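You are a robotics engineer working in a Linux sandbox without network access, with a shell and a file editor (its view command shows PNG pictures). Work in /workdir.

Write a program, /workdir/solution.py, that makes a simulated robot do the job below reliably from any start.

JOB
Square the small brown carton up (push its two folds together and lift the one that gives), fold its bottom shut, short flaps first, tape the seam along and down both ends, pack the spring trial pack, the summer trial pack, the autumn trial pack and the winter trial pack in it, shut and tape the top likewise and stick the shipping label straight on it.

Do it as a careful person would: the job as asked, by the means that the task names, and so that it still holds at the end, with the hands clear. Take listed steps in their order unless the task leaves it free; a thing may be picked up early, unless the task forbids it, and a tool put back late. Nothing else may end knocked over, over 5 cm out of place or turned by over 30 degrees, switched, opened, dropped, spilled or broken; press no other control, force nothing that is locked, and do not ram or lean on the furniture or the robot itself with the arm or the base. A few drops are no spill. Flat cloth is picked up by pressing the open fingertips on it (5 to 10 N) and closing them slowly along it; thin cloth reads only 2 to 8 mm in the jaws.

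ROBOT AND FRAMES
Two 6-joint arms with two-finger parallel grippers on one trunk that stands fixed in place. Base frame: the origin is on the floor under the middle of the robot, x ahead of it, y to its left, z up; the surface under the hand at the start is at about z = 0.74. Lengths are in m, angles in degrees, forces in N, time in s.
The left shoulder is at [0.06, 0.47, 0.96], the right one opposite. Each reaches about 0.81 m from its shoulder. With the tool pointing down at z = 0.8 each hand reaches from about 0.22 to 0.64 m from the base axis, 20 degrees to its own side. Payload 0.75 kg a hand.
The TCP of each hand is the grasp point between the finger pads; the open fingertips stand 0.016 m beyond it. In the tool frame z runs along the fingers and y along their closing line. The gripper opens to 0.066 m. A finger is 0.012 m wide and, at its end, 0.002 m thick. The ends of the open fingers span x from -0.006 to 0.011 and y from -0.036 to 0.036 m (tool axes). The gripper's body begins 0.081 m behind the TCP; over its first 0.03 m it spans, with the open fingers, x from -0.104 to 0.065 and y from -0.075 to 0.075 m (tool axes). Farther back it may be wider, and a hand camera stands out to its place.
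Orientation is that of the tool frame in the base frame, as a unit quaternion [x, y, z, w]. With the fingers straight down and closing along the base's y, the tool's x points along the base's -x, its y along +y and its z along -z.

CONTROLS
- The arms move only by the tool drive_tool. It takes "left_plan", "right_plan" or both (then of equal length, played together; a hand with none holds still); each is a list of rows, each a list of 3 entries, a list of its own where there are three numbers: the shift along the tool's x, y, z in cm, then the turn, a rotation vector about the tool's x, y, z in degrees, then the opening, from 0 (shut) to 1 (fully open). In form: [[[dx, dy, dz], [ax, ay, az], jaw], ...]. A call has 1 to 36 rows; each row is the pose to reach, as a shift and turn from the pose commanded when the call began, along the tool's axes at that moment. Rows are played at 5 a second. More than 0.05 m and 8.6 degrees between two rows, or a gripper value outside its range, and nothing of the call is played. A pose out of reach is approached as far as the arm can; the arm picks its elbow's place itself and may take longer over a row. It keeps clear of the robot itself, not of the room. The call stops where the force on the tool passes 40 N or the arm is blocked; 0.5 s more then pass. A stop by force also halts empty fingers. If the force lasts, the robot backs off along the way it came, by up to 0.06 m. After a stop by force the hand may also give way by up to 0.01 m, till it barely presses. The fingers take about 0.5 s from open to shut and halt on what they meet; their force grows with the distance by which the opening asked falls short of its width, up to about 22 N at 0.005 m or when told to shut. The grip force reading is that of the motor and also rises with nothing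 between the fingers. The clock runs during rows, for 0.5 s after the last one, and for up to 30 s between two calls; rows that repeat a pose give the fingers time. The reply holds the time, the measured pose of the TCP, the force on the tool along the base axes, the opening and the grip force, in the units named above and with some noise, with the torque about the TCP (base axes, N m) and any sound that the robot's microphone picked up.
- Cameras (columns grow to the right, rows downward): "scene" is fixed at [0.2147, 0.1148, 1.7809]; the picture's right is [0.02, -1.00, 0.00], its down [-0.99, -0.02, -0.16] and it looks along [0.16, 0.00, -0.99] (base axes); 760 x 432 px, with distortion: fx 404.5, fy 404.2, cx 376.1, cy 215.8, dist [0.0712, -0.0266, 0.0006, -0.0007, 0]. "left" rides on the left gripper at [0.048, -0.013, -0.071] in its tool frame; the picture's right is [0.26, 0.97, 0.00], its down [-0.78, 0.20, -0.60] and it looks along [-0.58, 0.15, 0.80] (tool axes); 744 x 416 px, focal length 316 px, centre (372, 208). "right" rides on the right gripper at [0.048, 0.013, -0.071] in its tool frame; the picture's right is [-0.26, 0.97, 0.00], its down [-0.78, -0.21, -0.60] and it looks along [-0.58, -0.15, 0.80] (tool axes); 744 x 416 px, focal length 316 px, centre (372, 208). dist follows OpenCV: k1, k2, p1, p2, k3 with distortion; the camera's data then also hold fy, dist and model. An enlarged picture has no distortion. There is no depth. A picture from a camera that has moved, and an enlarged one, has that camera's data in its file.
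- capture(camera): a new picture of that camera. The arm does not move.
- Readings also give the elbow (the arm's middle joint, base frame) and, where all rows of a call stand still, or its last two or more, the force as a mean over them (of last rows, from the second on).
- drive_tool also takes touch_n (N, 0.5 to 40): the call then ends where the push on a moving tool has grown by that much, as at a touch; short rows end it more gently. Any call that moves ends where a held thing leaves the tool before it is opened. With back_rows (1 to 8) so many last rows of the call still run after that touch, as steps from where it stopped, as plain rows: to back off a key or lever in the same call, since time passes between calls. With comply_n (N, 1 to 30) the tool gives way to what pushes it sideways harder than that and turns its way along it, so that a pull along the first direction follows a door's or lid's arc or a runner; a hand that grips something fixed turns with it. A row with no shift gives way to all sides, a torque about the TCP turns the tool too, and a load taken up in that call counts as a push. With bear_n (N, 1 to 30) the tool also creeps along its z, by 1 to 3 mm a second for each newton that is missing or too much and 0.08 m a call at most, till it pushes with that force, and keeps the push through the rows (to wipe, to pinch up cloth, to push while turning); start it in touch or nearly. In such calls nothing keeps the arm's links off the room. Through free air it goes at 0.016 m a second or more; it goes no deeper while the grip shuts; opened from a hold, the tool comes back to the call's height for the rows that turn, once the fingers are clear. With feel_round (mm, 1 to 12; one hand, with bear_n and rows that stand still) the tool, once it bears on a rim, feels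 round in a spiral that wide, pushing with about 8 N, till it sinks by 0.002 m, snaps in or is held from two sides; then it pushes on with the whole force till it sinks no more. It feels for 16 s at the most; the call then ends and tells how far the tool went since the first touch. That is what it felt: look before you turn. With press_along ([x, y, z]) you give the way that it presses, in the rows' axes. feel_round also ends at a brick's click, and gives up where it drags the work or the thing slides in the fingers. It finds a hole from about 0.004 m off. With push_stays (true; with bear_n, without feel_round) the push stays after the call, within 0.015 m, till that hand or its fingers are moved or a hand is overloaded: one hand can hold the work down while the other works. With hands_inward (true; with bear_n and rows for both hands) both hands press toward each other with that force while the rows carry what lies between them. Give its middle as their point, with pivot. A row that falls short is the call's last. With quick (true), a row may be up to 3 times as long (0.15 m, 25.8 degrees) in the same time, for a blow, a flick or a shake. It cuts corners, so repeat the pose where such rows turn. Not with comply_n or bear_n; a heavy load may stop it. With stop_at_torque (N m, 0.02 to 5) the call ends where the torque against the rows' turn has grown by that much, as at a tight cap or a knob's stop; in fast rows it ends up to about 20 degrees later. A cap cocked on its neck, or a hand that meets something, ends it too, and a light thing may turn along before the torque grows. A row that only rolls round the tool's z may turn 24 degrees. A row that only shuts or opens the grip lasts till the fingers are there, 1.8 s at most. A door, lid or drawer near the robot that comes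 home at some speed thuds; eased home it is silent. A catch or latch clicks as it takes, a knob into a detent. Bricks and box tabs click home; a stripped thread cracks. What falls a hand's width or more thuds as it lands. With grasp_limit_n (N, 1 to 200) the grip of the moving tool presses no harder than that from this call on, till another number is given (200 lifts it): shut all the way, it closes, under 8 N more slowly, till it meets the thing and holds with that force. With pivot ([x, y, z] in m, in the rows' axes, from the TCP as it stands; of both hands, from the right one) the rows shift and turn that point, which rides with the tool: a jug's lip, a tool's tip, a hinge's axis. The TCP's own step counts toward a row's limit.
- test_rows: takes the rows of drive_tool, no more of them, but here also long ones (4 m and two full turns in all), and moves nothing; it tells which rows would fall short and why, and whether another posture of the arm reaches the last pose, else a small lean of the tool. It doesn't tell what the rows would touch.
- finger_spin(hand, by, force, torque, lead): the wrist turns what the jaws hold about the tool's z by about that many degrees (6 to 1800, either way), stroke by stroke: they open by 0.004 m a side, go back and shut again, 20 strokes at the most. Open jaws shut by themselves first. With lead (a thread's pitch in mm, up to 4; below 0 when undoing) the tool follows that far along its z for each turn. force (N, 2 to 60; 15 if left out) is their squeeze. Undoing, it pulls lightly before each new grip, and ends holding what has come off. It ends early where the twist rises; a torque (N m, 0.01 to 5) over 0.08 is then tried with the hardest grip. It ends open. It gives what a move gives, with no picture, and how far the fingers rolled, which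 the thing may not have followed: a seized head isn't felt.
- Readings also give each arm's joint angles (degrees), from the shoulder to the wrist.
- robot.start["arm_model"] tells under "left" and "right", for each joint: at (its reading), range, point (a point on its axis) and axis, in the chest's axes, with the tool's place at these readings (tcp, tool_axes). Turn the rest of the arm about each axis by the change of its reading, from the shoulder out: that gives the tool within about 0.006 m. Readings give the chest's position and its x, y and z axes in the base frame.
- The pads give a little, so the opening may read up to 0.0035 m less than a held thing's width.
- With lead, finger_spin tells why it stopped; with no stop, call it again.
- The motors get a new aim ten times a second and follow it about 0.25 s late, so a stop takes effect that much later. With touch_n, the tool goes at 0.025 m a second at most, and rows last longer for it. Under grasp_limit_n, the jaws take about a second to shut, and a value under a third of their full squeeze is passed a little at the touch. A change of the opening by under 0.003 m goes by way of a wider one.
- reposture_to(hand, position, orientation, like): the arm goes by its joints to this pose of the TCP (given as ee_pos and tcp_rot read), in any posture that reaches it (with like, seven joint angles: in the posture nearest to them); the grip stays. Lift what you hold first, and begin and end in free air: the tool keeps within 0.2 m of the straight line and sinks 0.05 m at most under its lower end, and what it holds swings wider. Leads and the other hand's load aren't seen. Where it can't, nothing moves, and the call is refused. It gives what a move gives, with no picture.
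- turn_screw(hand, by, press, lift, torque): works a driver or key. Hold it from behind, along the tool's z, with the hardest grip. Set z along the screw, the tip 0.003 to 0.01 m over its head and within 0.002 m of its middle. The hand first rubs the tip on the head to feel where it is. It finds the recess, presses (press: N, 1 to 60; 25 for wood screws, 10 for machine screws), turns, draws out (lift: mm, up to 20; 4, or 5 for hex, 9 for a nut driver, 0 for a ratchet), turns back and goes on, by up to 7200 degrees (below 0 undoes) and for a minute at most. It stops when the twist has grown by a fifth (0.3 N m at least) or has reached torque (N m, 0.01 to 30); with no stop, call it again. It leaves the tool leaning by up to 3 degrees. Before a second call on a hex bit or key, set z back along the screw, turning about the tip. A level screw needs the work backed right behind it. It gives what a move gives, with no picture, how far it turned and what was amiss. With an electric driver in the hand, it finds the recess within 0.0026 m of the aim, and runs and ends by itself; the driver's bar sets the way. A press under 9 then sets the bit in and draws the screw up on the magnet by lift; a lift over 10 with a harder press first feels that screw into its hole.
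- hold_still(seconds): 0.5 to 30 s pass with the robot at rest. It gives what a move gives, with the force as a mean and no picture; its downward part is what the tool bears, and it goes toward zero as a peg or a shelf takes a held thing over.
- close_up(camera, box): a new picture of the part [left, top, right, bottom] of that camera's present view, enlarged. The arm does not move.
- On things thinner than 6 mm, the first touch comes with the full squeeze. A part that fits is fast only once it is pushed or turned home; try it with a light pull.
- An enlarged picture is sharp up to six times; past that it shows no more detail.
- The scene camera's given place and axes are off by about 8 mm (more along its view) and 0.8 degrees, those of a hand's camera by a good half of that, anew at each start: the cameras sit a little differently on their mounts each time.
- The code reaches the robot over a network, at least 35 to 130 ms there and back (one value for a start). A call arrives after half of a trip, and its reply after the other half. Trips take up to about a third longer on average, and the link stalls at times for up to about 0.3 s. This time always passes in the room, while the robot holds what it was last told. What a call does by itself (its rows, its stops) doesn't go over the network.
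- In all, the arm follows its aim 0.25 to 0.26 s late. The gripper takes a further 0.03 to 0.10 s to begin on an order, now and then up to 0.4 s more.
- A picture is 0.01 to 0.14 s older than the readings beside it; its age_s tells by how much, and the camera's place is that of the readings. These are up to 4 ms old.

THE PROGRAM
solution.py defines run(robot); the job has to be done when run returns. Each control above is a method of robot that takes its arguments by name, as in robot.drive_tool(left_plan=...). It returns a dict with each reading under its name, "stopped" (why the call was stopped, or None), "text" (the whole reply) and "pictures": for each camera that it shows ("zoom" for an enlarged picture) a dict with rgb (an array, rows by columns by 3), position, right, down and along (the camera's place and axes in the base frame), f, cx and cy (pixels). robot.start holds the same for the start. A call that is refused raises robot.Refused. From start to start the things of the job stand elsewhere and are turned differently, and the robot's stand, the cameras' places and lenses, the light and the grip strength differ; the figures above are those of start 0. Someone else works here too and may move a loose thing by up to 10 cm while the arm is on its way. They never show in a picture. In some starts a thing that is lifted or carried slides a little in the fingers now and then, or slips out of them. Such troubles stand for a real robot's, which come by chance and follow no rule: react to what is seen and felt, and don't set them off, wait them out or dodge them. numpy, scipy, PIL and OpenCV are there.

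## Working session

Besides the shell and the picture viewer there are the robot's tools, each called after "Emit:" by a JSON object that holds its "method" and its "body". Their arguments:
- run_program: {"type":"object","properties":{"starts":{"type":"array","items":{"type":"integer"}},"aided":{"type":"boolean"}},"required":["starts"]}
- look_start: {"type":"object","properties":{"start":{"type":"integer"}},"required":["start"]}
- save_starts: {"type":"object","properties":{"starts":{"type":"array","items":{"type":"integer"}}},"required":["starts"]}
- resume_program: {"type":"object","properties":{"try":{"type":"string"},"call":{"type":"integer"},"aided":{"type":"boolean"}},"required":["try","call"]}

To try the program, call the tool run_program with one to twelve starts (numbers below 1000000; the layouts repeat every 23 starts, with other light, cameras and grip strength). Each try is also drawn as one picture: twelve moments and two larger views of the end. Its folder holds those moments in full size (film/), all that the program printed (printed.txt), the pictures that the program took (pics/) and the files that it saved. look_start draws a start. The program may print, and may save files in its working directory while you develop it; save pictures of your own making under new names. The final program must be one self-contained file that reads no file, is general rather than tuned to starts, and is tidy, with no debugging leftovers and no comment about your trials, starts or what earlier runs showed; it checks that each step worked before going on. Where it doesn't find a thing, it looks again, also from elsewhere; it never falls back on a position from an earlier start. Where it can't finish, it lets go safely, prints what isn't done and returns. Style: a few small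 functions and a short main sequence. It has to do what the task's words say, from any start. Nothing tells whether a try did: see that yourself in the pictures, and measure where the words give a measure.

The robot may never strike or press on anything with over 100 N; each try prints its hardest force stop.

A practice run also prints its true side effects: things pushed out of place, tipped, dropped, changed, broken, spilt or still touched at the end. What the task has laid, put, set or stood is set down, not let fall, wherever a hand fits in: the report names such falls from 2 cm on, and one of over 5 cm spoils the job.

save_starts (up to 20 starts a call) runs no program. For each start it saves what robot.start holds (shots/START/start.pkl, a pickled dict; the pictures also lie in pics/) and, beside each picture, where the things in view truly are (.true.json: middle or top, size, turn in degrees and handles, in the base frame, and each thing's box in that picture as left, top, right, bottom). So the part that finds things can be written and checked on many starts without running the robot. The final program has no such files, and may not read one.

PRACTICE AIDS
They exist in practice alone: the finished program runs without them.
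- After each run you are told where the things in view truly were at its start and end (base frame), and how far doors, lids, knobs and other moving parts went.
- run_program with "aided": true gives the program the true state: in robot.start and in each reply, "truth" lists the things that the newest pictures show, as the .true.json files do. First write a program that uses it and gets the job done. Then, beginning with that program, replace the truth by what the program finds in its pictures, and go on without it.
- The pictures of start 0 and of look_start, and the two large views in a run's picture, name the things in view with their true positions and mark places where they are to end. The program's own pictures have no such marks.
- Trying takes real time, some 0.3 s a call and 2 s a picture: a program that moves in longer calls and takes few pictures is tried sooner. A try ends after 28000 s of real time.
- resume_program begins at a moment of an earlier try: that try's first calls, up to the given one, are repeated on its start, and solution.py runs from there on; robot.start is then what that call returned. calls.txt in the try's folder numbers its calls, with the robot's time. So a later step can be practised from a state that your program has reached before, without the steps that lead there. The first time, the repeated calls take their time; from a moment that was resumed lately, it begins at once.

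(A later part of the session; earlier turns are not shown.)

```bash
cd /workdir && cat b.sh d.sh l.sh && cat src/core.py src/things.py src/rig.py
```

```text
#!/bin/bash
# build solution.py for an experiment: b.sh 'job(robot,...)'
cd /workdir; rm -f tmp/counter; cat src/core.py src/things.py src/rig.py $(ls src/eye.py 2>/dev/null) src/job.py src/dev.py src/aided.py > solution.py; printf "def run(robot):\n    $1\n" >> solution.py; python3 -m py_compile solution.py && date
#!/bin/bash
cd /workdir; cat src/core.py src/things.py src/rig.py $(ls src/eye.py 2>/dev/null) src/job.py src/dev.py > tmp/dry.py; echo "$1" >> tmp/dry.py; python3 tmp/dry.py
#!/bin/bash
# logs and montage of the last K runs:  K=1 N=60 M=12 l.sh [pattern] [cols] [width]
cd /workdir; date; rm -f tmp/a.png; F=""
for R in $(ls -d runs/* | sort -V | tail -${K:-1}); do echo "== $R"; cat $R/log.txt | grep -v 'stops so far: [0-9]*, the hardest at [0-9]* N$' | cut -c1-${W:-220} | tail -${N:-60}
F="$F $(ls $R/pics/*.png 2>/dev/null | grep -v /000_ | grep -E "${1:-zoom}" | tail -${M:-12})"; done
[ -n "$(echo $F)" ] && python3 tmp/mont.py tmp/a.png ${2:-3} ${3:-500} $F; true
import re

import cv2
import numpy as np
from scipy.optimize import least_squares
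from scipy.spatial.transform import Rotation

SIDES = ("left", "right")
TABLE = 0.74
TIP = 0.016                      # fingertips beyond the TCP
JAW = 0.066                      # widest opening
LIMITS = np.array([[-175, 175], [-104, 70], [2, 178], [-175, 175], [-105, 126], [-175, 175]], float)
UPPER, CRANK, FORE, HAND = 0.3059, 11.23, 0.3, 0.2
X, Y, Z = np.eye(3)
EASY = np.array([0, 0, 90, 0, 60, 0.0])


class Failed(Exception):
    """A step of the job cannot be done."""


class Stopped(Failed):
    """A move has ended early."""


class Slipped(Failed):
    """What a hand carried has left it."""


# ---------------------------------------------------------------- geometry

def unit(v):
    v = np.asarray(v, float)
    return v / np.linalg.norm(v)


def wrap(a, period=360.0):
    return (a + period / 2) % period - period / 2


def sind(a):
    return np.sin(np.radians(a))


def cosd(a):
    return np.cos(np.radians(a))


def heading(v):
    return float(np.degrees(np.arctan2(v[1], v[0])))


def shift(*p):
    T = np.eye(4)
    T[:3, 3] = p[0] if len(p) == 1 else p
    return T


def turn(axis, angle, about=(0, 0, 0)):
    T = np.eye(4)
    T[:3, :3] = cv2.Rodrigues(unit(axis) * np.radians(angle))[0]
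    T[:3, 3] = np.asarray(about, float) - T[:3, :3] @ about
    return T


def rotvec(T):
    return Rotation.from_matrix(T[:3, :3]).as_rotvec(degrees=True)


def twist(v):
    """Pose from a shift (m) and a rotation vector (degrees)."""
    T = shift(v[:3])
    T[:3, :3] = cv2.Rodrigues(np.radians(np.asarray(v[3:6], float)))[0]
    return T


def inv(T):
    return np.linalg.inv(T)


def apply(T, points):
    return np.asarray(points, float) @ T[:3, :3].T + T[:3, 3]


def tool(p, z, x=None, y=None):
    """Pose at p with its z axis along z and its x (or y) axis as near as may be to the one given."""
    z = unit(z)
    y = unit(np.cross(z, x)) if y is None else unit(np.cross(z, np.cross(y, z)))
    T = shift(p)
    T[:3, :3] = np.column_stack([np.cross(y, z), y, z])
    return T


def tip(p, z, x=None, y=None):
    """Like tool, but p is where the fingertips are."""
    return tool(p, z, x, y) @ shift(0, 0, -TIP)


def place(x, y, yaw=0.0, z=TABLE):
    return shift(x, y, z) @ turn(Z, yaw)


def lifted(T, height):
    return shift(0, 0, height) @ T


def close(A, B, distance, angle):
    return np.linalg.norm(A[:2, 3] - B[:2, 3]) < distance and abs(wrap(heading(A[:3, 0]) - heading(B[:3, 0]))) < angle


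# -------------------------------------------------------------- kinematics

def mirror(side):
    return 1.0 if side == "right" else -1.0


def shoulder(side):
    return np.array([0.06, -0.47 * mirror(side), 0.96])


def links(side, q):
    """Frames of the elbow, the wrist and the TCP for joint angles q."""
    s = mirror(side)
    elbow = shift(shoulder(side)) @ turn(Z, s * q[0]) @ turn(Y, q[1]) @ shift(UPPER * sind(CRANK), 0, UPPER * cosd(CRANK))
    wrist = elbow @ turn(Y, q[2] - 90) @ shift(FORE, 0, 0) @ turn(X, s * q[3]) @ turn(Y, q[4])
    return elbow, wrist, wrist @ turn(X, s * q[5]) @ shift(HAND, 0, 0) @ turn(Y, 90)


def joints(side, T, near):
    """Joint angles for the pose T that continue from the angles near; None if it is too far away."""
    s = mirror(side)
    w = T[:3, 3] - HAND * T[:3, 2] - shoulder(side)
    d = np.linalg.norm(w)
    if not 0.05 < d < UPPER + FORE - 0.002:
        return None
    yaw = heading(w)
    lean = heading([w[2], np.hypot(w[0], w[1])]) - np.degrees(np.arccos((UPPER**2 + d * d - FORE**2) / (2 * UPPER * d)))
    pitch = lean + 90 - np.degrees(np.arccos((UPPER**2 + FORE**2 - d * d) / (2 * UPPER * FORE)))
    M = turn(Y, -pitch) @ turn(Z, -yaw) @ T @ turn(Y, -90)
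    a, b, c = heading([-M[2, 0], M[1, 0]]), np.degrees(np.arccos(np.clip(M[0, 0], -1, 1))), heading([M[0, 2], M[0, 1]])
    options = [np.array([s * yaw, lean - CRANK, pitch + 90 - lean + CRANK,
                         near[3] + wrap(s * a + k - near[3]), -b if k else b, near[5] + wrap(s * c + k - near[5])])
               for k in (0, 180)]
    return min(options, key=lambda q: np.abs(q - near).sum())


def posture(side, T, flipped=False):
    """Joint angles for the pose T with the wrist bent the usual way, or the other way."""
    q = joints(side, T, np.zeros(6))
    if q is not None and (q[4] < 0) != flipped:
        q[3:] = wrap(q[3] + 180), -q[4], wrap(q[5] + 180)
    return q


def margin(q):
    """Degrees to the nearest joint limit."""
    return -99.0 if q is None else float(min((q - LIMITS[:, 0]).min(), (LIMITS[:, 1] - q).min()))


def between(A, B, step, angle, count=None):
    """Poses from A (left out) to B: a straight line, the fingers swinging the shortest way while they roll."""
    axis = np.cross(A[:3, 2], B[:3, 2])
    swing = heading([A[:3, 2] @ B[:3, 2], np.linalg.norm(axis)])
    axis = axis if swing > 1e-6 else X
    roll = heading((turn(axis, swing) @ A)[:3, :3].T @ B[:3, 0])
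    n = count or int(max(1, np.ceil(np.linalg.norm(B[:3, 3] - A[:3, 3]) / step), np.ceil(np.hypot(swing, roll) / angle)))
    poses = []
    for t in np.arange(1, n + 1) / n:
        T = turn(axis, swing * t) @ A @ turn(Z, roll * t)
        T[:3, 3] = A[:3, 3] + t * (B[:3, 3] - A[:3, 3])
        poses.append(T)
    return poses


def follow(side, poses, q):
    """The least margin to the joint limits along the poses, and the joint angles at their end."""
    worst = 99.0
    for T in poses:
        p = joints(side, T, q)
        worst = min(worst, margin(p))
        q = q if p is None else p
    return worst, q


# ------------------------------------------------------------------ things

LENGTH, WIDTH, HEIGHT, FLAP, BOARD = 0.22, 0.15, 0.101, 0.075, 0.0035
HINGE = (0.1118, 0.0768)               # from the carton's middle to the hinges of its short and its long flaps
UPRIGHT = place(0.34, 0, -90, TABLE + HEIGHT + 0.004)           # frames at the height of the upper hinges
UPSIDE_DOWN = place(0.34, 0, -90, TABLE + HEIGHT + FLAP + 0.001)
OPEN, FOLDED, SHUT = "open", "folded", "shut"
PACKS = ("spring", "summer", "autumn", "winter")
PACK = np.array([0.052, 0.09, 0.04])
LABEL = (0.114, 0.076)
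HANDLE, ROLLER = np.array([-0.078, -0.024, 0]), np.array([0.106, -0.06, 0])     # from the middle of the gun's roll


# ------------------------------------------------------------------ motion

class Rig:
    """The robot, moved by poses in the base frame."""
    load = None

    def __init__(self, robot):
        self.robot = robot
        self.last = robot.start
        self.load = None
        self.aim = {s: self.pose(s) for s in SIDES}
        self.jaw = {s: float(np.clip(round(self.width(s) / JAW, 1), 0, 1)) for s in SIDES}

    def pose(self, side):
        T = shift(self.last[side + "_ee_pos"])
        T[:3, :3] = Rotation.from_quat(self.last[side + "_tcp_rot"]).as_matrix()
        return T

    def angles(self, side):
        return np.delete(np.array(self.last[side + "_joint angles"], float), 2)

    def width(self, side):
        return self.last[side + "_gripper_width"]

    def force(self, side):
        return np.array(self.last[side + "_ft_force"])

    def legs(self, side, ways, step, angle):
        """Rows (pose, opening) for each of the ways; a way is a pose, an opening, both, or None to wait."""
        A, jaw, q, legs = self.aim[side], self.jaw[side], self.angles(side), []
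        for way in ways:
            B, jaw = way if isinstance(way, tuple) else (A, jaw) if way is None else (A, way) if np.isscalar(way) else (way, jaw)
            poses = between(A, B, step, angle)
            worst, q = follow(side, poses, q)
            if worst < 0:
                self.warn(side, worst, B, q)
            legs.append((A, B, len(poses), jaw))
            A = B
        return legs

    def warn(self, *a):
        pass

    def move(self, left=None, right=None, step=0.03, angle=7.0, **options):
        """Take one or both hands through their ways, in step with each other. Returns False if stopped early."""
        plans = {s: w if isinstance(w, list) else [w] for s, w in zip(SIDES, (left, right)) if w is not None}
        count = max(len(w) for w in plans.values())
        legs = {s: self.legs(s, w + [None] * (count - len(w)), step, angle) for s, w in plans.items()}
        rows = {s: [] for s in plans}
        for k in range(count):
            n = max(legs[s][k][2] for s in plans)
            for s in plans:
                A, B, _, jaw = legs[s][k]
                rows[s] += [(T, jaw) for T in between(A, B, step, angle, n)]
        total = len(next(iter(rows.values())))
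        size = int(np.ceil(total / np.ceil(total / 36)))
        return all(self.play({s: r[k:k + size] for s, r in rows.items()}, options) for k in range(0, total, size))

    def go(self, side, *ways, **options):
        return self.move(**{side: list(ways)}, **options)

    def glide(self, jaw=None, rate=8.0, **goals):
        """Go through free air to a goal (pose, joint angles) for one or both hands, turning all joints evenly."""
        starts = {s: joints(s, self.aim[s], self.angles(s)) for s in goals}
        starts = {s: self.angles(s) if q is None else q for s, q in starts.items()}
        if any(margin(q) < 0 for _, q in goals.values()):
            raise Failed("a pose is out of reach")
        count = int(1 + max(np.abs(q - starts[s]).max() / rate for s, (_, q) in goals.items()))
        paths = {s: [links(s, starts[s] + (q - starts[s]) * k / count)[2] for k in range(1, count)] + [T] for s, (T, q) in goals.items()}
        self.move(**{s: [(T, self.jaw[s] if jaw is None else jaw) for T in path] for s, path in paths.items()}, step=0.045, angle=8.3)

    def fly(self, left=None, right=None, jaw=None):
        self.glide(jaw, **{s: (T, posture(s, T)) for s, T in zip(SIDES, (left, right)) if T is not None})

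    def play(self, rows, options):
        plans = {}
        for s, r in rows.items():
            steps = [(inv(self.aim[s]) @ T, jaw) for T, jaw in r]
            plans[s + "_plan"] = [[(100 * D[:3, 3]).tolist(), rotvec(D).tolist(), float(jaw)] for D, jaw in steps]
        self.last = self.robot.drive_tool(**plans, **options)
        text, why = self.last["text"], self.last["stopped"]
        stopped, before = "out of reach" in text or why, dict(self.aim)
        for s, r in rows.items():
            self.aim[s], self.jaw[s] = self.reached(s, r) if stopped else r[-1]
        if stopped and "row's line" not in text:
            self.aim.update({s: self.pose(s) for s in (SIDES if why else rows)})
        if why and "held thing left" in why:
            if self.load:
                load, self.load = self.load, None
                raise Slipped(load + " has slipped out of the fingers")
            done = int(re.search(r"row (\d+)", why).group(1))
            return self.move(**{s: rows[s][done - 1:] or rows[s][-1:] if s in rows else before[s] for s in SIDES}, **options)
        if stopped and not options.get("touch_n"):
            raise Stopped(why or "a pose is out of reach")
        return not stopped

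    def reached(self, side, rows):
        """The point of the rows' path nearest to where the tool stopped."""
        now, A, near = self.pose(side), self.aim[side], []
        for B, jaw in rows:
            near += [(T, jaw) for T in [A] + between(A, B, 0.001, 0.5)]
            A = B
        return min(near, key=lambda r: np.linalg.norm(r[0][:3, 3] - now[:3, 3]) + 0.002 * np.linalg.norm(rotvec(inv(r[0]) @ now)))

    def look(self, camera):
        return self.robot.capture(camera=camera)["pictures"][camera]

    def repose(self, side, T, q):
        """Go to a pose by the joints, ending in the posture nearest to the joint angles q."""
        self.last = self.robot.reposture_to(hand=side, position=T[:3, 3].tolist(), like=np.insert(q, 2, 0).tolist(),
                                            orientation=Rotation.from_matrix(T[:3, :3]).as_quat().tolist())
        self.aim[side] = T
```

```bash
cd /workdir && cat src/job.py
```

```text
# ------------------------------------------------------------ shared moves

PARK = {"left": (0.30, 0.40, 1.05), "right": (0.30, -0.40, 1.05)}
OPENING = place(0.40, -0.06, -90)      # where both hands can work on the flat carton,
FOLDING = place(0.34, 0.005, -86)      # on its flaps
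TAPING = place(0.38, -0.11, -44)       # and along its seam


def finger(p, toward, lean, roll=0.0):
    """Fingertips at p, pointing down and leaning toward a heading; at no roll the hand's camera is underneath."""
    return shift(p) @ turn(Z, toward) @ turn(Y, 180 - lean) @ turn(Z, roll) @ shift(0, 0, -TIP)


def inward(side):
    """Heading, in the carton's frame, from a hand's own end of the carton to its middle."""
    return 90 + 90 * mirror(side)


def both(rig, pose, *ways, **options):
    """Move both hands alike; pose(side, *way) gives a hand's pose and opening for each of the ways."""
    rig.move(**{s: [pose(s, *way) for way in ways] for s in SIDES}, **options)


def feel(rig, side, way, force=6):
    """Move until something is touched; False if nothing is."""
    return not rig.go(side, shift(way) @ rig.aim[side], step=0.004, touch_n=force)


def settle(rig, side, T, tolerance=0.002):
    """Bring the measured pose to T by aiming off; returns that offset, which also holds for poses nearby."""
    for _ in range(4):
        error = T[:3, 3] - rig.pose(side)[:3, 3]
        twisted = rotvec(T @ inv(rig.pose(side)))
        if np.linalg.norm(error) < tolerance and np.linalg.norm(twisted) < 2.5:
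            break
        A = twist([0, 0, 0, *(0.7 * twisted)]) @ rig.aim[side]
        A[:3, 3] = rig.aim[side][:3, 3] + 0.9 * error
        rig.go(side, A)
    return rig.aim[side] @ inv(T)


def park(rig, *sides):
    rig.fly(**{s: finger(PARK[s], 0, 10) for s in sides or SIDES}, jaw=1.0)


def let_go(rig):
    """Ease the fingers open, draw both hands back and park them."""
    rig.load = None
    back = {s: rig.pose(s) @ shift(0, 0, -0.05) for s in SIDES}
    for ways in ({s: (rig.pose(s), min(1.0, rig.width(s) / JAW + 0.25)) for s in SIDES}, back,
                 {s: lifted(T, max(0.0, 1.03 - T[2, 3])) for s, T in back.items()}):
        try:
            rig.move(**ways, step=0.012)
        except Stopped:
            continue
    park(rig)


def persist(rig, eye, step, *arguments, tries=3):
    """Do a step; where it goes wrong, let go and start it afresh from what is then seen."""
    for left in reversed(range(tries)):
        try:
            return step(rig, eye, *arguments)
        except Failed as trouble:
            print("%s: %s" % (step.__name__.replace("_", " "), trouble))
            let_go(rig)
            if not left:
                raise


def approach(rig, find, T, hover, jaw=1.0):
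    """Bring both hands to hover(side, T) and look again, following the thing if it has been moved."""
    for _ in range(4):
        rig.fly(**{s: hover(s, T) for s in SIDES}, jaw=jaw)
        T, before = find(T), T
        if close(T, before, 0.015, 6):
            return T
    raise Failed("the carton does not stay where it was seen")


# ------------------------------------------------------------------- packs

def outline(P, size, n=5):
    """Points all over the footprint of a thing."""
    grid = np.linspace(-0.5, 0.5, n)
    return apply(P, [[a * size[0], b * size[1], 0] for a in grid for b in grid])


def gap(P, size, points):
    """Least distance on the table from the points to the footprint of a thing."""
    return np.linalg.norm(np.maximum(np.abs(apply(inv(P), points)[:, :2]) - np.array(size[:2]) / 2, 0), axis=1).min()


def strain(T):
    """How hard a pose is for the left arm: zero in the middle of its range, 100 or more out of reach."""
    q = posture("left", T)
    if margin(q) < 2:
        return 100.0
    return max(0, 45 - q[2]) + max(0, 25 - margin(q)) + max(0, 20 - q[4]) + 0.03 * abs(q[5])


def easiest(P, grips):
    """Of grips (cost, pose in the pack's frame), the pose that suits the arm best, and what it costs in all."""
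    costs = [cost + max(strain(lifted(P @ grip, h)) for h in (0, 0.06, 0.13)) for cost, grip in grips]
    return grips[int(np.argmin(costs))][1], min(costs)


def any_grips(size):
    return [(0.4 * abs(lean) + 1.5 * abs(tilt), shift(0, 0, size[2] - 0.008) @ turn(Z, way) @ turn(X, tilt) @ turn(Y, 180 - lean))
            for way in (90, -90) for lean in range(-50, 51, 10) for tilt in (0, -5, 5, -10, 10, -14, 14)]


def packing_grips(size):
    """Upright and off the pack's middle, so that the gripper's body fits between the carton's short flaps."""
    return [(0, turn(Z, way) @ shift(0.022, 0, size[2]) @ turn(Y, 180)) for way in (90, -90)]


def take_pack(rig, eye, name, grips):
    """Lift a pack with the left hand; returns its size and the grip."""
    P, size = eye.pack(name)
    for _ in range(4):
        grip, cost = easiest(P, grips(size))
        if cost >= 100:
            raise Failed("the %s pack is out of reach" % name)
        rig.fly(lifted(P @ grip, 0.13), jaw=1.0)
        rig.go("left", lifted(P @ grip, 0.06))
        P, before = eye.pack_by_hand(name, P, size), P
        if close(P, before, 0.03, 20):
            break
        rig.go("left", lifted(rig.aim["left"], 0.07))
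    settle(rig, "left", lifted(P @ grip, 0.04))
    if feel(rig, "left", -0.04 * Z, 14):
        raise Failed("a finger has come down on the %s pack" % name)
    rig.go("left", 0.0)
    if abs(rig.width("left") - size[0]) > 0.008:
        raise Failed("the %s pack is not between the fingers" % name)
    rig.load = "the %s pack" % name
    rig.go("left", lifted(rig.aim["left"], 0.03), lifted(rig.aim["left"], 0.075), step=0.015)
    return size, grip


def free_spot(others, size, grip):
    """A place on the left of the table with room for the fingers, clear of the other things."""
    points = np.vstack([outline(P, s) for P, s in others])

    def room(P):
        ys = outline(P, size, 2)[:, 1]
        return min(gap(P, size + [0.035, 0, 0], points), 0.485 - ys.max(), ys.min() - 0.19, 0.03)

    spots = [place(x, y, yaw) for x in np.arange(0.27, 0.58, 0.02) for y in np.arange(0.23, 0.46, 0.02) for yaw in range(-180, 180, 30)]
    spots = [P for P in spots if strain(P @ grip) < 30 and strain(P @ packing_grips(size)[0][1]) < 30]
    return max(spots, key=lambda P: 1000 * room(P) - strain(P @ grip))


def in_the_way(P, size):
    corners = outline(P, size, 2)
    return corners[:, 1].min() < 0.185 and corners[:, 0].min() < 0.53 or easiest(P, packing_grips(size))[1] > 35


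def set_aside(rig, eye, name):
    """Move a pack that lies where the carton needs room, or that is too far off to be packed from there."""
    if not in_the_way(*eye.pack(name)):
        return
    others = [eye.pack(n) for n in PACKS if n != name] + [(eye.label(), (0.20, 0.13))]
    size, grip = take_pack(rig, eye, name, any_grips)
    T = free_spot(others, size, grip) @ grip
    rig.go("left", lifted(rig.aim["left"], 0.02))
    rig.fly(lifted(T, 0.095))
    rig.go("left", lifted(T, 0.02), step=0.02)
    settle(rig, "left", lifted(T, 0.02), 0.004)
    feel(rig, "left", -0.03 * Z)
    rig.load = None
    rig.go("left", 1.0)
    rig.go("left", lifted(rig.aim["left"], 0.1), step=0.025)
    park(rig, "left")


def spread_flap(rig, eye):
    """Bend the far long flap outward, while the other hand holds the near one, so that the gripper fits in."""
    def at(side, B, out, z, jaw=0.4):
        return B @ finger([0, -mirror(side) * (HINGE[1] + out), z], inward(side), 25 if side == "right" else 38, 180), jaw

    if eye.box(UPRIGHT, OPEN)[1]["far"] < -12:
        return
    B = approach(rig, lambda B: eye.box(B, OPEN)[0], eye.box(UPRIGHT, OPEN)[0], lambda s, B: at(s, B, 0, 0.14)[0])
    for far, near, step in (([(0, 0.09, 1), (0, 0.048, 1)], [(0, 0.09, 1), (0, 0.028, 1)], 0.015),
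                            ([(0.012, 0.047), (0.042, 0.038), (0.066, 0.022), (0.066, 0.022)], [(0.012, 0.028), (0.038, 0.028), (0.045, 0.028)], 0.008),
                            ([(0.042, 0.038), (0.022, 0.046), (0.022, 0.12, 0.8)], [(0.02, 0.028), (0, 0.03), (0, 0.12, 0.8)], 0.012)):
        rig.move([at("left", B, *w) for w in far], [at("right", B, *w) for w in near], step=step)
    park(rig)
    if eye.box(B, OPEN)[1]["far"] > -12:
        raise Failed("the long flap has not stayed open")


def pack(rig, eye, name, piles):
    """Set a pack on the lower of the two piles (their heights) at the carton's ends."""
    end = min(piles, key=piles.get)
    if eye.packed(name):
        piles[end] += PACK[2]
        return
    B = eye.box(UPRIGHT, OPEN)[0]
    size, _ = take_pack(rig, eye, name, packing_grips)
    low = 0.004 - HEIGHT + piles[end] + size[2]

    def at(u, z):
        v = np.interp(z, [-0.047, 0.013], [0.002, 0.014])
        return B @ shift(0, v, z) @ turn(Z, 90 + 90 * end) @ shift(0.022 - u, 0, 0) @ turn(Y, 180)

    rig.go("left", lifted(rig.aim["left"], 0.15), step=0.025)
    rig.fly(at(0.035, 0.15))
    off = settle(rig, "left", at(0.035, 0.135), 0.003)
    rig.go("left", off @ at(0.035, low + 0.09), off @ at(0.035, low + 0.055), step=0.018)
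    rig.go("left", off @ at(0.058, low + 0.048), off @ at(0.058, low + 0.02), off @ at(0.058, low), None, step=0.01)
    rig.load = None
    rig.go("left", 1.0)
    rig.go("left", off @ at(0.056, low + 0.03), off @ at(0.04, low + 0.06), off @ at(0.04, 0.14), step=0.02)
    park(rig, "left")
    if not eye.packed(name):
        raise Failed("the %s pack is not in the carton" % name)
    piles[end] += size[2]


# --------------------------------------------------- squaring the carton up

def drag_flat(rig, eye):
    """Press on the flat carton with both hands and slide it to where it is opened."""
    for _ in range(5):
        C = eye.flat()
        if close(C, OPENING, 0.02, 6):
            return
        by = np.clip(wrap(heading(OPENING[:3, 0]) - heading(C[:3, 0])), -52, 52)

        def at(side, C, t, z):
            a, b = apply(C, [0.075, 0, 0.012]), apply(OPENING, [0.075, 0, 0.012])
            toward = 90 * mirror(side) + by * (t - 0.5)
            return finger(a + t * (b - a) + [-0.1 * cosd(toward), -0.1 * sind(toward), z], 50 * mirror(side), 25)

        C = approach(rig, eye.flat, C, lambda s, C: at(s, C, 0, 0.1), 0.0)
        both(rig, at, (C, 0, 0.018))
        depth = {}
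        for s in SIDES:
            if not feel(rig, s, -0.045 * Z):
                raise Failed("the flat carton is not under the fingers")
            depth[s] = rig.aim[s][2, 3] - at(s, C, 0, 0)[2, 3] - 0.002
        both(rig, lambda s, t: at(s, C, t, depth[s]), *[(t,) for t in np.linspace(0, 1, 7)], (1,), step=0.012)
        both(rig, at, (C, 1, 0.1))
        park(rig)
    raise Failed("the flat carton has not followed the hands")


def square_up(rig, eye):
    """Block the left fold, push the right one toward it and lift it until the carton has gone past square."""
    C, start = eye.tube()
    if start > 65:
        return
    if start < 8:
        drag_flat(rig, eye)
        C, start = eye.flat(), 0
    level = dict.fromkeys(SIDES, 0.004)
    lean0 = variant([15, 25, 35])

    def block(C, push, up, lean=lean0):
        return C @ finger([-LENGTH / 2 + push, 0, level["left"] + up], 0, lean, -90)

    def lift(C, angle, push, up, lean=10):
        fold = np.array([LENGTH / 2 + WIDTH * cosd(angle), 0, WIDTH * sind(angle)])
        return C @ finger(fold - push * unit(fold + LENGTH / 2 * X) + (level["right"] + up) * Z, 180, lean, 90)

    def hover(side, C, up=0.1):
        return block(C, -0.02, up) if side == "left" else shift(0.02 * C[:3, 0]) @ lift(C, start, 0, up - start * 0.0004)

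    C = approach(rig, lambda C: eye.tube(C)[0], C, hover, 0.0)
    both(rig, hover, (C, 0.02))
    for s in SIDES if start == 0 else ["left"]:
        if not feel(rig, s, -0.045 * Z):
            raise Failed("the table is not under the fingers")
        level[s] += rig.aim[s][2, 3] - hover(s, C, 0)[2, 3] + (0.003 if s == "right" else 0)
    path = np.array([[0, 0.022, lean0, 0.034, 0, 10], [10, 0.022, lean0, 0.034, -0.004, 10], [20, 0.022, lean0, 0.034, -0.008, 10],
                     [30, 0.02, 30, 0.03, -0.012, 10], [45, 0.015, 35, 0.025, -0.012, 10], [60, 0.012, 39, 0.02, -0.012, 5],
                     [72, 0.01, 42, 0.016, -0.012, 0], [85, 0.008, 42, 0.01, -0.022, -12]])
    for a, push, lean, press, up, tilt in path[path[:, 0] >= start]:
        rig.move(block(C, push, 0, lean), lift(C, a, press, up, tilt), step=0.008, angle=4); eye.note(a)
    rig.go("left", block(C, -0.04, 0.015, 42), block(C, -0.12, 0.11, 30), step=0.015)
    rig.go("right", *[lift(C, a, 0.005, -0.022, -20) for a in (100, 115, 130)], step=0.008, angle=4); eye.note(130)
    rig.go("right", lift(C, 110, 0, -0.01, -15), lift(C, 90, -0.005, 0, -5), lift(C, 70, -0.02, 0), lift(C, 70, -0.02, 0.08), step=0.012)
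    park(rig)
    if eye.tube(C)[1] < 65:
        raise Failed("the carton has sprung back")


def stand_on_end(rig, eye):
    """Take the squared carton by its two near short flaps and stand it up with these flaps on top."""
    def middle(C=None):
        C, angle = eye.tube(C)
        return C @ shift(0.085 * cosd(angle), 0, 0.076)

    def grip(side, M, back=0.0, jaw=0.0):
        return M @ finger([mirror(side) * 0.11, -0.092, 0.012], 90 + 12 * mirror(side), 62) @ shift(0, 0, -back), jaw

    M = approach(rig, lambda M: middle(lifted(M, -0.076)), middle(), lambda s, M: grip(s, lifted(M, 0.1), 0.07)[0])
    both(rig, grip, (lifted(M, 0.01), 0.045, 1.0))
    both(rig, grip, (lifted(M, 0.005), 0, 1.0), step=0.012)
    rig.move(0.0, 0.0)
    foot = FLAP + HEIGHT / 2
    goal = lifted(FOLDING, foot)
    swing = [lifted(T, TABLE + 0.03 + foot * sind(a) + WIDTH / 2 * cosd(a) - T[2, 3]) @ turn(X, -a)
             for T, a in zip(between(M, goal, 1, 1, 6), range(15, 91, 15))]
    both(rig, grip, (lifted(M, 0.04),), *[(T,) for T in swing], step=0.015, angle=5)
    both(rig, grip, (lifted(goal, 0.003) @ turn(X, -90),), step=0.008)
    rig.move(1.0, 1.0)
    both(rig, grip, (lifted(goal, 0.07) @ turn(X, -90), 0.03, 1.0), step=0.015)
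    park(rig)


# -------------------------------------------------------- moving the carton

def bring(rig, eye, B, state, goal, reach=0.02, angle=7):
    """Pinch the carton by its end walls and shift it until it stands at the goal; returns where it stands."""
    full = B[2, 3] < UPSIDE_DOWN[2, 3] - 0.01 and state != OPEN
    squeeze, up = (0.02, 0.006) if full else (0.013, 0.015)

    def pinch(side, B, inset, up=0.0):
        lean, swing, roll = (42, 15, 180) if side == "right" else (30, 0, 0)
        wall = [mirror(side) * (HINGE[0] + BOARD / 2 - inset), 0, 0]
        return B @ shift(0, 0, up - HEIGHT / 2) @ turn(X, swing) @ finger(wall, inward(side), lean, roll)

    B = eye.box(B, state)[0]
    goal = aim = lifted(goal, B[2, 3] - goal[2, 3])
    for _ in range(3):
        if close(B, goal, reach, angle):
            return B
        B = approach(rig, lambda B: eye.box(B, state)[0], B, lambda s, B: pinch(s, B, -0.04, 0.13))
        both(rig, pinch, (B, -0.025))
< truncated lines 336-341 >
...     B = eye.box(aim, state)[0]
        aim = shift(np.clip(goal[:3, 3] - B[:3, 3], -0.02, 0.02) / 2) @ goal
    if not close(B, goal, 2 * reach, 2 * angle):
        raise Failed("the carton has not followed the hands")
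    return B


def turn_over(rig, eye):
    """Pinch the end walls between the shut fingertips, lift the carton and roll it onto its taped bottom."""
    def pinch(side, M, angle, inset=0.018):
        wall = [mirror(side) * (HINGE[0] + BOARD / 2 - inset), 0, 0]
        return M @ turn(X, -angle) @ finger(wall, inward(side), 90 - 38 * cosd(angle), 90 * mirror(side))

    B = bring(rig, eye, UPSIDE_DOWN, SHUT, FOLDING)
    B = approach(rig, lambda B: eye.box(B, SHUT)[0], B, lambda s, B: pinch(s, lifted(B, 0.044), 0, -0.045), 0.0)
    start, end = B @ shift(0, -0.003, -0.061), shift(-0.005, 0.02, 0.07) @ FOLDING
    high = lifted(end, 0.105)
    both(rig, pinch, (start, 0, -0.025))
    both(rig, pinch, (start, 0), step=0.008)
    both(rig, pinch, (lifted(start, 0.025), 0), (high, 0), step=0.02)
    both(rig, pinch, *[(high, a) for a in np.linspace(0, 180, 27)[1:]], angle=8.5)
    both(rig, pinch, (lifted(end, 0.03), 180), step=0.02)
    both(rig, pinch, (end, 180), (end, 180, 0), (end, 180, -0.025), step=0.008)
    both(rig, pinch, (lifted(end, 0.17), 180, -0.05))
    park(rig)


# ------------------------------------------------------------------- flaps

def edge_grip(side, B, angle, u=0.085, jaw=0.0):
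    """A hand on its own end of a long flap that is folded by the angle: the left takes the far flap."""
    m = mirror(side)
    return B @ shift(0, -m * HINGE[1], 0) @ turn(X, -m * angle) @ finger([m * u, 0, 0.05], inward(side), 78, 180), jaw


def fold_short_flaps(rig, eye, B, give):
    """Push both short flaps down; the right hand, astride the near long flap, then rolls that over them."""
    def left(B, u, z, jaw=1.0):
        return B @ finger([-u, 0.03 - jaw * JAW / 2, z], 0, 55, 180), jaw

    def right(B, u, z, jaw=1.0, angle=0):
        return B @ shift(0, -HINGE[1], z) @ turn(X, -angle) @ finger([u, 0, 0.0003 * angle], 180, 48, 180), jaw

    def push(side, B, a, up=0.0, out=0.0):
        u, z = HINGE[0] + out - 0.04 * sind(a) + 0.004 * cosd(a), 0.04 * cosd(a) + 0.004 * sind(a) - 0.005
        return (left if side == "left" else right)(B, u, z + up)

    B = approach(rig, lambda B: eye.box(B, OPEN)[0], B, lambda s, B: push(s, B, 0, 0.09, 0.035)[0])
    both(rig, push, (B, 0, 0.01, 0.025))
    both(rig, push, (B, 0, 0.008), (B, 25, 0.005), (B, 50), (B, 75, -0.002), (B, 90, -0.01), step=0.008); eye.note("short")
    rig.move([left(B, 0.07, -0.011, j) for j in (0.8, 0.6, 0.4, 0.2, 0, 0)] + [left(B, 0.066, -0.018 - give, 0)],
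             [right(B, 0.073, -0.007 - give, j) for j in (0.85, 0.7, 0.55, 0.4, 0.25, 0.16)] + [right(B, 0.074, -0.012 - give, 0.16)], step=0.008)
    rig.go("right", right(B, 0.074, -0.015 - give, 0.16, 32), right(B, 0.074, -0.01 - give, 0.16, 50), 0.05, step=0.008, angle=5); eye.note("tucked")
    rig.go("left", left(B, 0.085, 0.015, 0), left(B, 0.14, 0.04, 0), step=0.015)
    return B, [right(B, 0.074, -0.012 - give, 0.12, 34), right(B, 0.074, -0.005, 0.16, 18), right(B, 0.08, 0.012, 0.4, 18)]


def fold_long_flaps(rig, eye, B, far, unroll):
    """Roll both long flaps down by their ends and press them flat, so that their creases give."""
    def grips(side, *angles):
        return [edge_grip(side, B, a) for a in angles]

    def press(v, z, jaw=1.0):
        return B @ finger([-0.03, v, z], 0, 30, 180), jaw

    rig.go("left", edge_grip("left", B, far, 0.145, 0.8), step=0.015)
    rig.go("left", edge_grip("left", B, far, jaw=0.8), 0.0, step=0.012)
    if not 0.001 < rig.width("left") < 0.012:
        raise Failed("the far long flap is not between the fingers")
    rig.go("left", *grips("left", *np.linspace(far, 42, 5)[1:]), step=0.008, angle=6)
    rig.move(grips("left", 50, 55), unroll + [edge_grip("right", B, 18, 0.088, 0.55), 0.0], step=0.012); eye.note("out")
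    rig.move(grips("left", 55, 55, 55, 65, 75, 84), grips("right", 20, 35, 50, 62, 72, 78), step=0.008, angle=6); eye.note("near")
    rig.go("left", *grips("left", 65, 42), 0.3, edge_grip("left", B, 42, 0.14, 0.3), step=0.012)
    rig.go("left", (lifted(edge_grip("left", B, 20, 0.14)[0], 0.04), 1.0), press(0.014, 0.09), press(0.014, 0.05), step=0.02)
    rig.go("left", press(0.004, 0.03), press(0, 0.014, 0.8), press(0, 0.004, 0.65), step=0.008); eye.note("on")
    rig.move([None, press(0, -0.006, 0.6), press(0, -0.024, 0.6), None],
             [0.15, edge_grip("right", B, 78, 0.115, 0.15), edge_grip("right", B, 78, 0.15, 0.15)], step=0.008); eye.note("both")
    rig.move([press(0, 0, 0.7), press(0, 0.03, 0.9), press(0, 0.1)], [(lifted(edge_grip("right", B, 45, 0.19)[0], 0.05), 1.0)], step=0.012)
    park(rig)


def fold_flaps(rig, eye, B):
    """Fold the flaps that are on top, the short ones first; the long ones spring back halfway and hold them."""
    B = bring(rig, eye, B, OPEN, FOLDING, 0.035, 14)
    far = eye.box(B, OPEN)[1]["far"]
    B, unroll = fold_short_flaps(rig, eye, B, 0.006 if B[2, 3] > UPRIGHT[2, 3] + 0.01 else 0.0)
    fold_long_flaps(rig, eye, B, far, unroll)
    flaps = eye.box(B, FOLDED)[1]
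    if min(flaps["left"], flaps["right"]) < 75 or min(flaps["near"], flaps["far"]) < 33:
        raise Failed("the flaps have not stayed folded")


# -------------------------------------------------------------------- tape

def gun_grip(G):
    """The pose and posture that take the gun's handle, turned a little where that keeps the wrist off its limits."""
    options = []
    for by in range(-20, 21, 4):
        T = turn(Z, by, apply(G, HANDLE)) @ G @ holding(42)
        for near in ([0, 0, 90, 50, -30, 130], [0, 0, 90, 130, 30, 50]):
            q = [np.array(near, float)]
            for h in (0, 0.04, 0.08, 0.12):
                q.append(joints("right", lifted(T, h), q[-1]) if q[-1] is not None else None)
            if q[-1] is not None and q[1][3] > 0 and q[1][5] > -10:
                options.append((min(20, *[min(margin(p), abs(p[4])) for p in q[1:]]) - 0.4 * abs(by), T, q[3]))
    if not options:
        raise Failed("the tape gun is out of reach")
    return max(options, key=lambda o: o[0])[1:]


def holding(droop):
    """The tool's pose in the gun's frame."""
    return tool(HANDLE, [sind(droop), 0, -cosd(droop)], x=X)


class Gun:
    """The tape gun in the right hand, steered by its roller in the carton's frame."""

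    def __init__(self, rig, eye):
        self.rig, self.B, self.off = rig, None, np.zeros(3)
        self.roller = apply(inv(holding(45)), ROLLER)
        G = eye.gun()
        for _ in range(4):
            T, q = gun_grip(G)
            rig.repose("right", lifted(T, 0.08), q)
            G, before = eye.gun_by_hand(G), G
            if close(G, before, 0.025, 10):
                break
        self.rest = turn(Z, heading(G[:3, 0]) - heading(before[:3, 0]), G[:3, 3]) @ shift(G[:3, 3] - before[:3, 3]) @ T
        settle(rig, "right", lifted(self.rest, 0.05))
        rig.go("right", lifted(rig.aim["right"], -0.05), step=0.012)
        rig.go("right", 0.0)
        if not 0.017 < rig.width("right") < 0.027:
            raise Failed("the tape gun's handle is not between the fingers")
        rig.load = "the tape gun"
        rig.go("right", lifted(self.rest, 0.06), step=0.01)
        rig.go("right", lifted(self.rest, 0.2), step=0.02)
        self.posture = rig.angles("right")

    def put_back(self):
        rig, high = self.rig, lifted(self.rest, 0.2)
        rig.glide(right=(high, joints("right", high, self.posture)), rate=6)
        rig.go("right", lifted(self.rest, 0.04), step=0.02)
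        rig.load = None
        rig.go("right", lifted(self.rest, -0.003), None, step=0.006)
        rig.go("right", 1.0)
        rig.go("right", lifted(self.rest, 0.12), step=0.015)
        T = finger(PARK["right"], 0, 10)
        rig.repose("right", T, posture("right", T))

    def pose(self, p, pitch):
        """The tool's pose that has the roller at p and the gun pitched forward by so many degrees."""
        T = self.B @ turn(Y, pitch) @ tool([0, 0, 0], -Y, x=-Z) @ holding(45)
        return shift(apply(self.B, p) - apply(T, self.roller)) @ T

    def now(self):
        return apply(inv(self.B) @ self.rig.pose("right"), self.roller)

    def learn(self, axis, value):
        """The roller is known to be at this value along one of the carton's axes."""
        self.roller = self.roller + self.rig.pose("right")[:3, :3].T @ self.B[:3, axis] * (value - self.now()[axis])

    def to(self, u, z, pitch, press=(0, 0), tries=2, step=0.006):
        """Roll to a place on the seam's plane, aiming beyond it by press and correcting the sag in the other directions."""
        free = np.array([press[0] == 0, 1, press[1] == 0])
        for k in range(tries + 1):
            self.rig.go("right", self.pose(self.off + [u + press[0], 0, z + press[1]], pitch), step=step, angle=5)
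            error = ([u, 0, z] - self.now()) * free
            if np.abs(error).max() > 0.04:
                raise Failed("the tape gun is caught")
            if np.abs(error).max() < 0.004 or k == tries:
                break
            self.off = np.clip(self.off + 0.8 * error, -0.025, 0.025)


def hold_shut(rig, eye, B):
    """Press both long flaps flat with the left fingers astride the seam; returns where the carton then stands."""
    def astride(B, z):
        return B @ finger([-0.07, 0, z], 0, 36)

    rig.fly(astride(B, 0.12), jaw=1.0)
    B = eye.box(B, FOLDED)[0]
    rig.go("left", astride(B, 0.065))
    off = settle(rig, "left", astride(B, 0.065))
    rig.go("left", off @ astride(B, 0.025), (off @ astride(B, 0.012), 0.75), (off @ astride(B, 0), 0.55), astride(B, -0.021), step=0.006)
    B, flaps = eye.box(B, SHUT)
    if min(flaps["near"], flaps["far"]) < 80:
        raise Failed("the long flaps are not pressed flat")
    return B


def lay_tape(rig, eye, gun):
    """Roll the tape up the right end wall, along the seam and down the left end wall."""
    B, wall, top = gun.B, HINGE[0] + BOARD / 2 + 0.0115, 0.0135
    gun.to(wall + 0.035, -0.058, 20, step=0.02); eye.note("beside", gun)
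    gun.learn(1, eye.roll(B))
    gun.to(wall + 0.035, -0.058, 20)
    for u in np.arange(wall - 0.01, wall - 0.075, -0.007):
        gun.to(u + 0.036, -0.058, 20, (-0.036, 0), 0)
        if gun.now()[0] - u - gun.off[0] > 0.021:
            break
    else:
        raise Failed("the roller has not met the end wall")
    gun.learn(0, wall - 0.012); eye.note("wall", gun)
    press = (-0.036 - gun.off[0], 0)
    gun.to(wall, -0.025, 20, press, 1)
    for z in np.arange(-0.012, 0.05, 0.007):
        gun.to(wall, z, 20, press, 0); eye.note("climb", gun)
        if gun.now()[0] < wall - 0.023:
            break
    gun.learn(2, top + 0.005)
    gun.to(0.085, top, 10, (0, -0.022), 0); eye.note("top", gun)
    gun.to(0.01, top, -8, (0, -0.022), 1)
    gun.learn(2, top - 0.002); eye.note("half", gun)
    rig.go("left", lifted(rig.aim["left"], 0.07), step=0.008)
    aside = B @ finger([-0.03, 0.052, 0.015], -65, 50)
    rig.go("left", (lifted(aside, 0.025), 0.0))
    settle(rig, "left", aside)
    rig.go("left", lifted(rig.aim["left"], -0.042), step=0.006)
    gun.to(-0.105, top, -15, (0, -0.022), 1); eye.note("end", gun)
    gun.to(-0.108, 0.022, -25, tries=0)
    gun.to(-0.14, 0.012, -60)
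    gun.to(-0.135, -0.008, -60, tries=1)
    gun.to(-wall, -0.008, -60, (0.035, 0), 0); eye.note("far wall", gun)
    gun.to(-wall, -0.058, -60, (0.035, 0), 1); eye.note("down", gun)
    gun.to(-0.15, -0.055, -60, tries=0)
    gun.to(-0.16, 0.07, -45, tries=0, step=0.015)


def tape_seam(rig, eye, B):
    B = bring(rig, eye, B, FOLDED, TAPING)
    gun = Gun(rig, eye)
    try:
        gun.B = B
        T = gun.pose([0.17, 0, 0.05], 10)
        rig.glide(right=(T, joints("right", T, EASY)), rate=6)
        gun.B = hold_shut(rig, eye, B)
        lay_tape(rig, eye, gun)
    finally:
        rig.go("left", lifted(rig.pose("left"), 0.08), step=0.012)
        park(rig, "left")
        if rig.load:
            u = gun.now()[0]
            gun.to(u + 0.02 * np.sign(u), 0.1, -20, tries=0, step=0.02)
            gun.to(0.17, 0.1, 0, tries=0, step=0.03)
            gun.put_back()
    if not eye.taped(gun.B):
        raise Failed("the tape does not cover the seam and both ends")


# ------------------------------------------------------------------- label

def take_label(rig, eye):
    """Pinch the end of the label that stands out of the feeder and draw the label off."""
    def pinch(L, x, z=0.0):
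        return L @ finger([x - LABEL[0] / 2, 0, z], 0, 70, -90)

    L = eye.label()
    for _ in range(4):
        rig.fly(pinch(L, -0.05, 0.08), jaw=0.6)
        L, before = eye.label(L), L
        if close(L, before, 0.015, 6):
            break
    rig.go("left", pinch(L, -0.025))
    off = settle(rig, "left", pinch(L, -0.025))
    rig.go("left", off @ pinch(L, 0.018), 0.0, step=0.01); eye.note("pinched")
    rig.go("left", off @ pinch(L, -0.045, 0.015), off @ pinch(L, -0.1, 0.06), off @ pinch(L, -0.11, 0.16), step=0.01)


def stick_label(rig, eye):
    """Lay the label along the top, hold it down with the right hand while the left lets go, and rub it on."""
    B = eye.box(UPRIGHT, SHUT)[0]
    L = B @ shift(0, 0.028, BOARD / 2)

    def hold(x, z):
        return L @ finger([0.018 - LABEL[0] / 2 + x, 0, z], 0, 70, -90)

    def rub(x, y, z, jaw=0.6):
        return L @ finger([x, y, z], 180, 25, 180), jaw

    take_label(rig, eye)
    rig.fly(hold(0.02, 0.1))
    off = settle(rig, "left", hold(0.02, 0.085)); eye.note("hover")
    rig.go("left", off @ hold(0.02, 0.06), off @ hold(0.006, 0.03), off @ hold(0, 0.008), step=0.006); eye.note("laid")
    rig.fly(right=rub(0.035, 0, 0.08)[0], jaw=0.6)
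    rig.go("right", rub(0.035, 0, 0.02))
    rig.go("right", rub(0.035, 0, -0.012), rub(0.015, 0, -0.012), step=0.006); eye.note("held")
    rig.go("left", 0.2, off @ hold(-0.04, 0.006), step=0.005); eye.note("out")
    rig.go("left", off @ hold(-0.06, 0.1))
    park(rig, "left"); eye.note("alone")
    rig.go("right", rub(-0.055, 0, -0.012), rub(-0.055, 0, 0.025), step=0.008); eye.note("rubbed")
    rig.go("right", rub(0, 0, 0.08))
    park(rig, "right"); eye.note("end")


# --------------------------------------------------------------------- job

def steps():
    piles = {1: 0.0, -1: 0.0}
    return ([("making room", set_aside, name) for name in PACKS]
            + [("squaring the carton up", square_up), ("standing it on end", stand_on_end),
               ("folding the bottom", fold_flaps, UPSIDE_DOWN), ("taping the bottom", tape_seam, UPSIDE_DOWN),
               ("turning it over", turn_over), ("opening the top", spread_flap)]
            + [("packing the %s pack" % name, pack, name, piles) for name in PACKS]
            + [("folding the top", fold_flaps, UPRIGHT), ("taping the top", tape_seam, UPRIGHT), ("sticking the label on", stick_label)])
```

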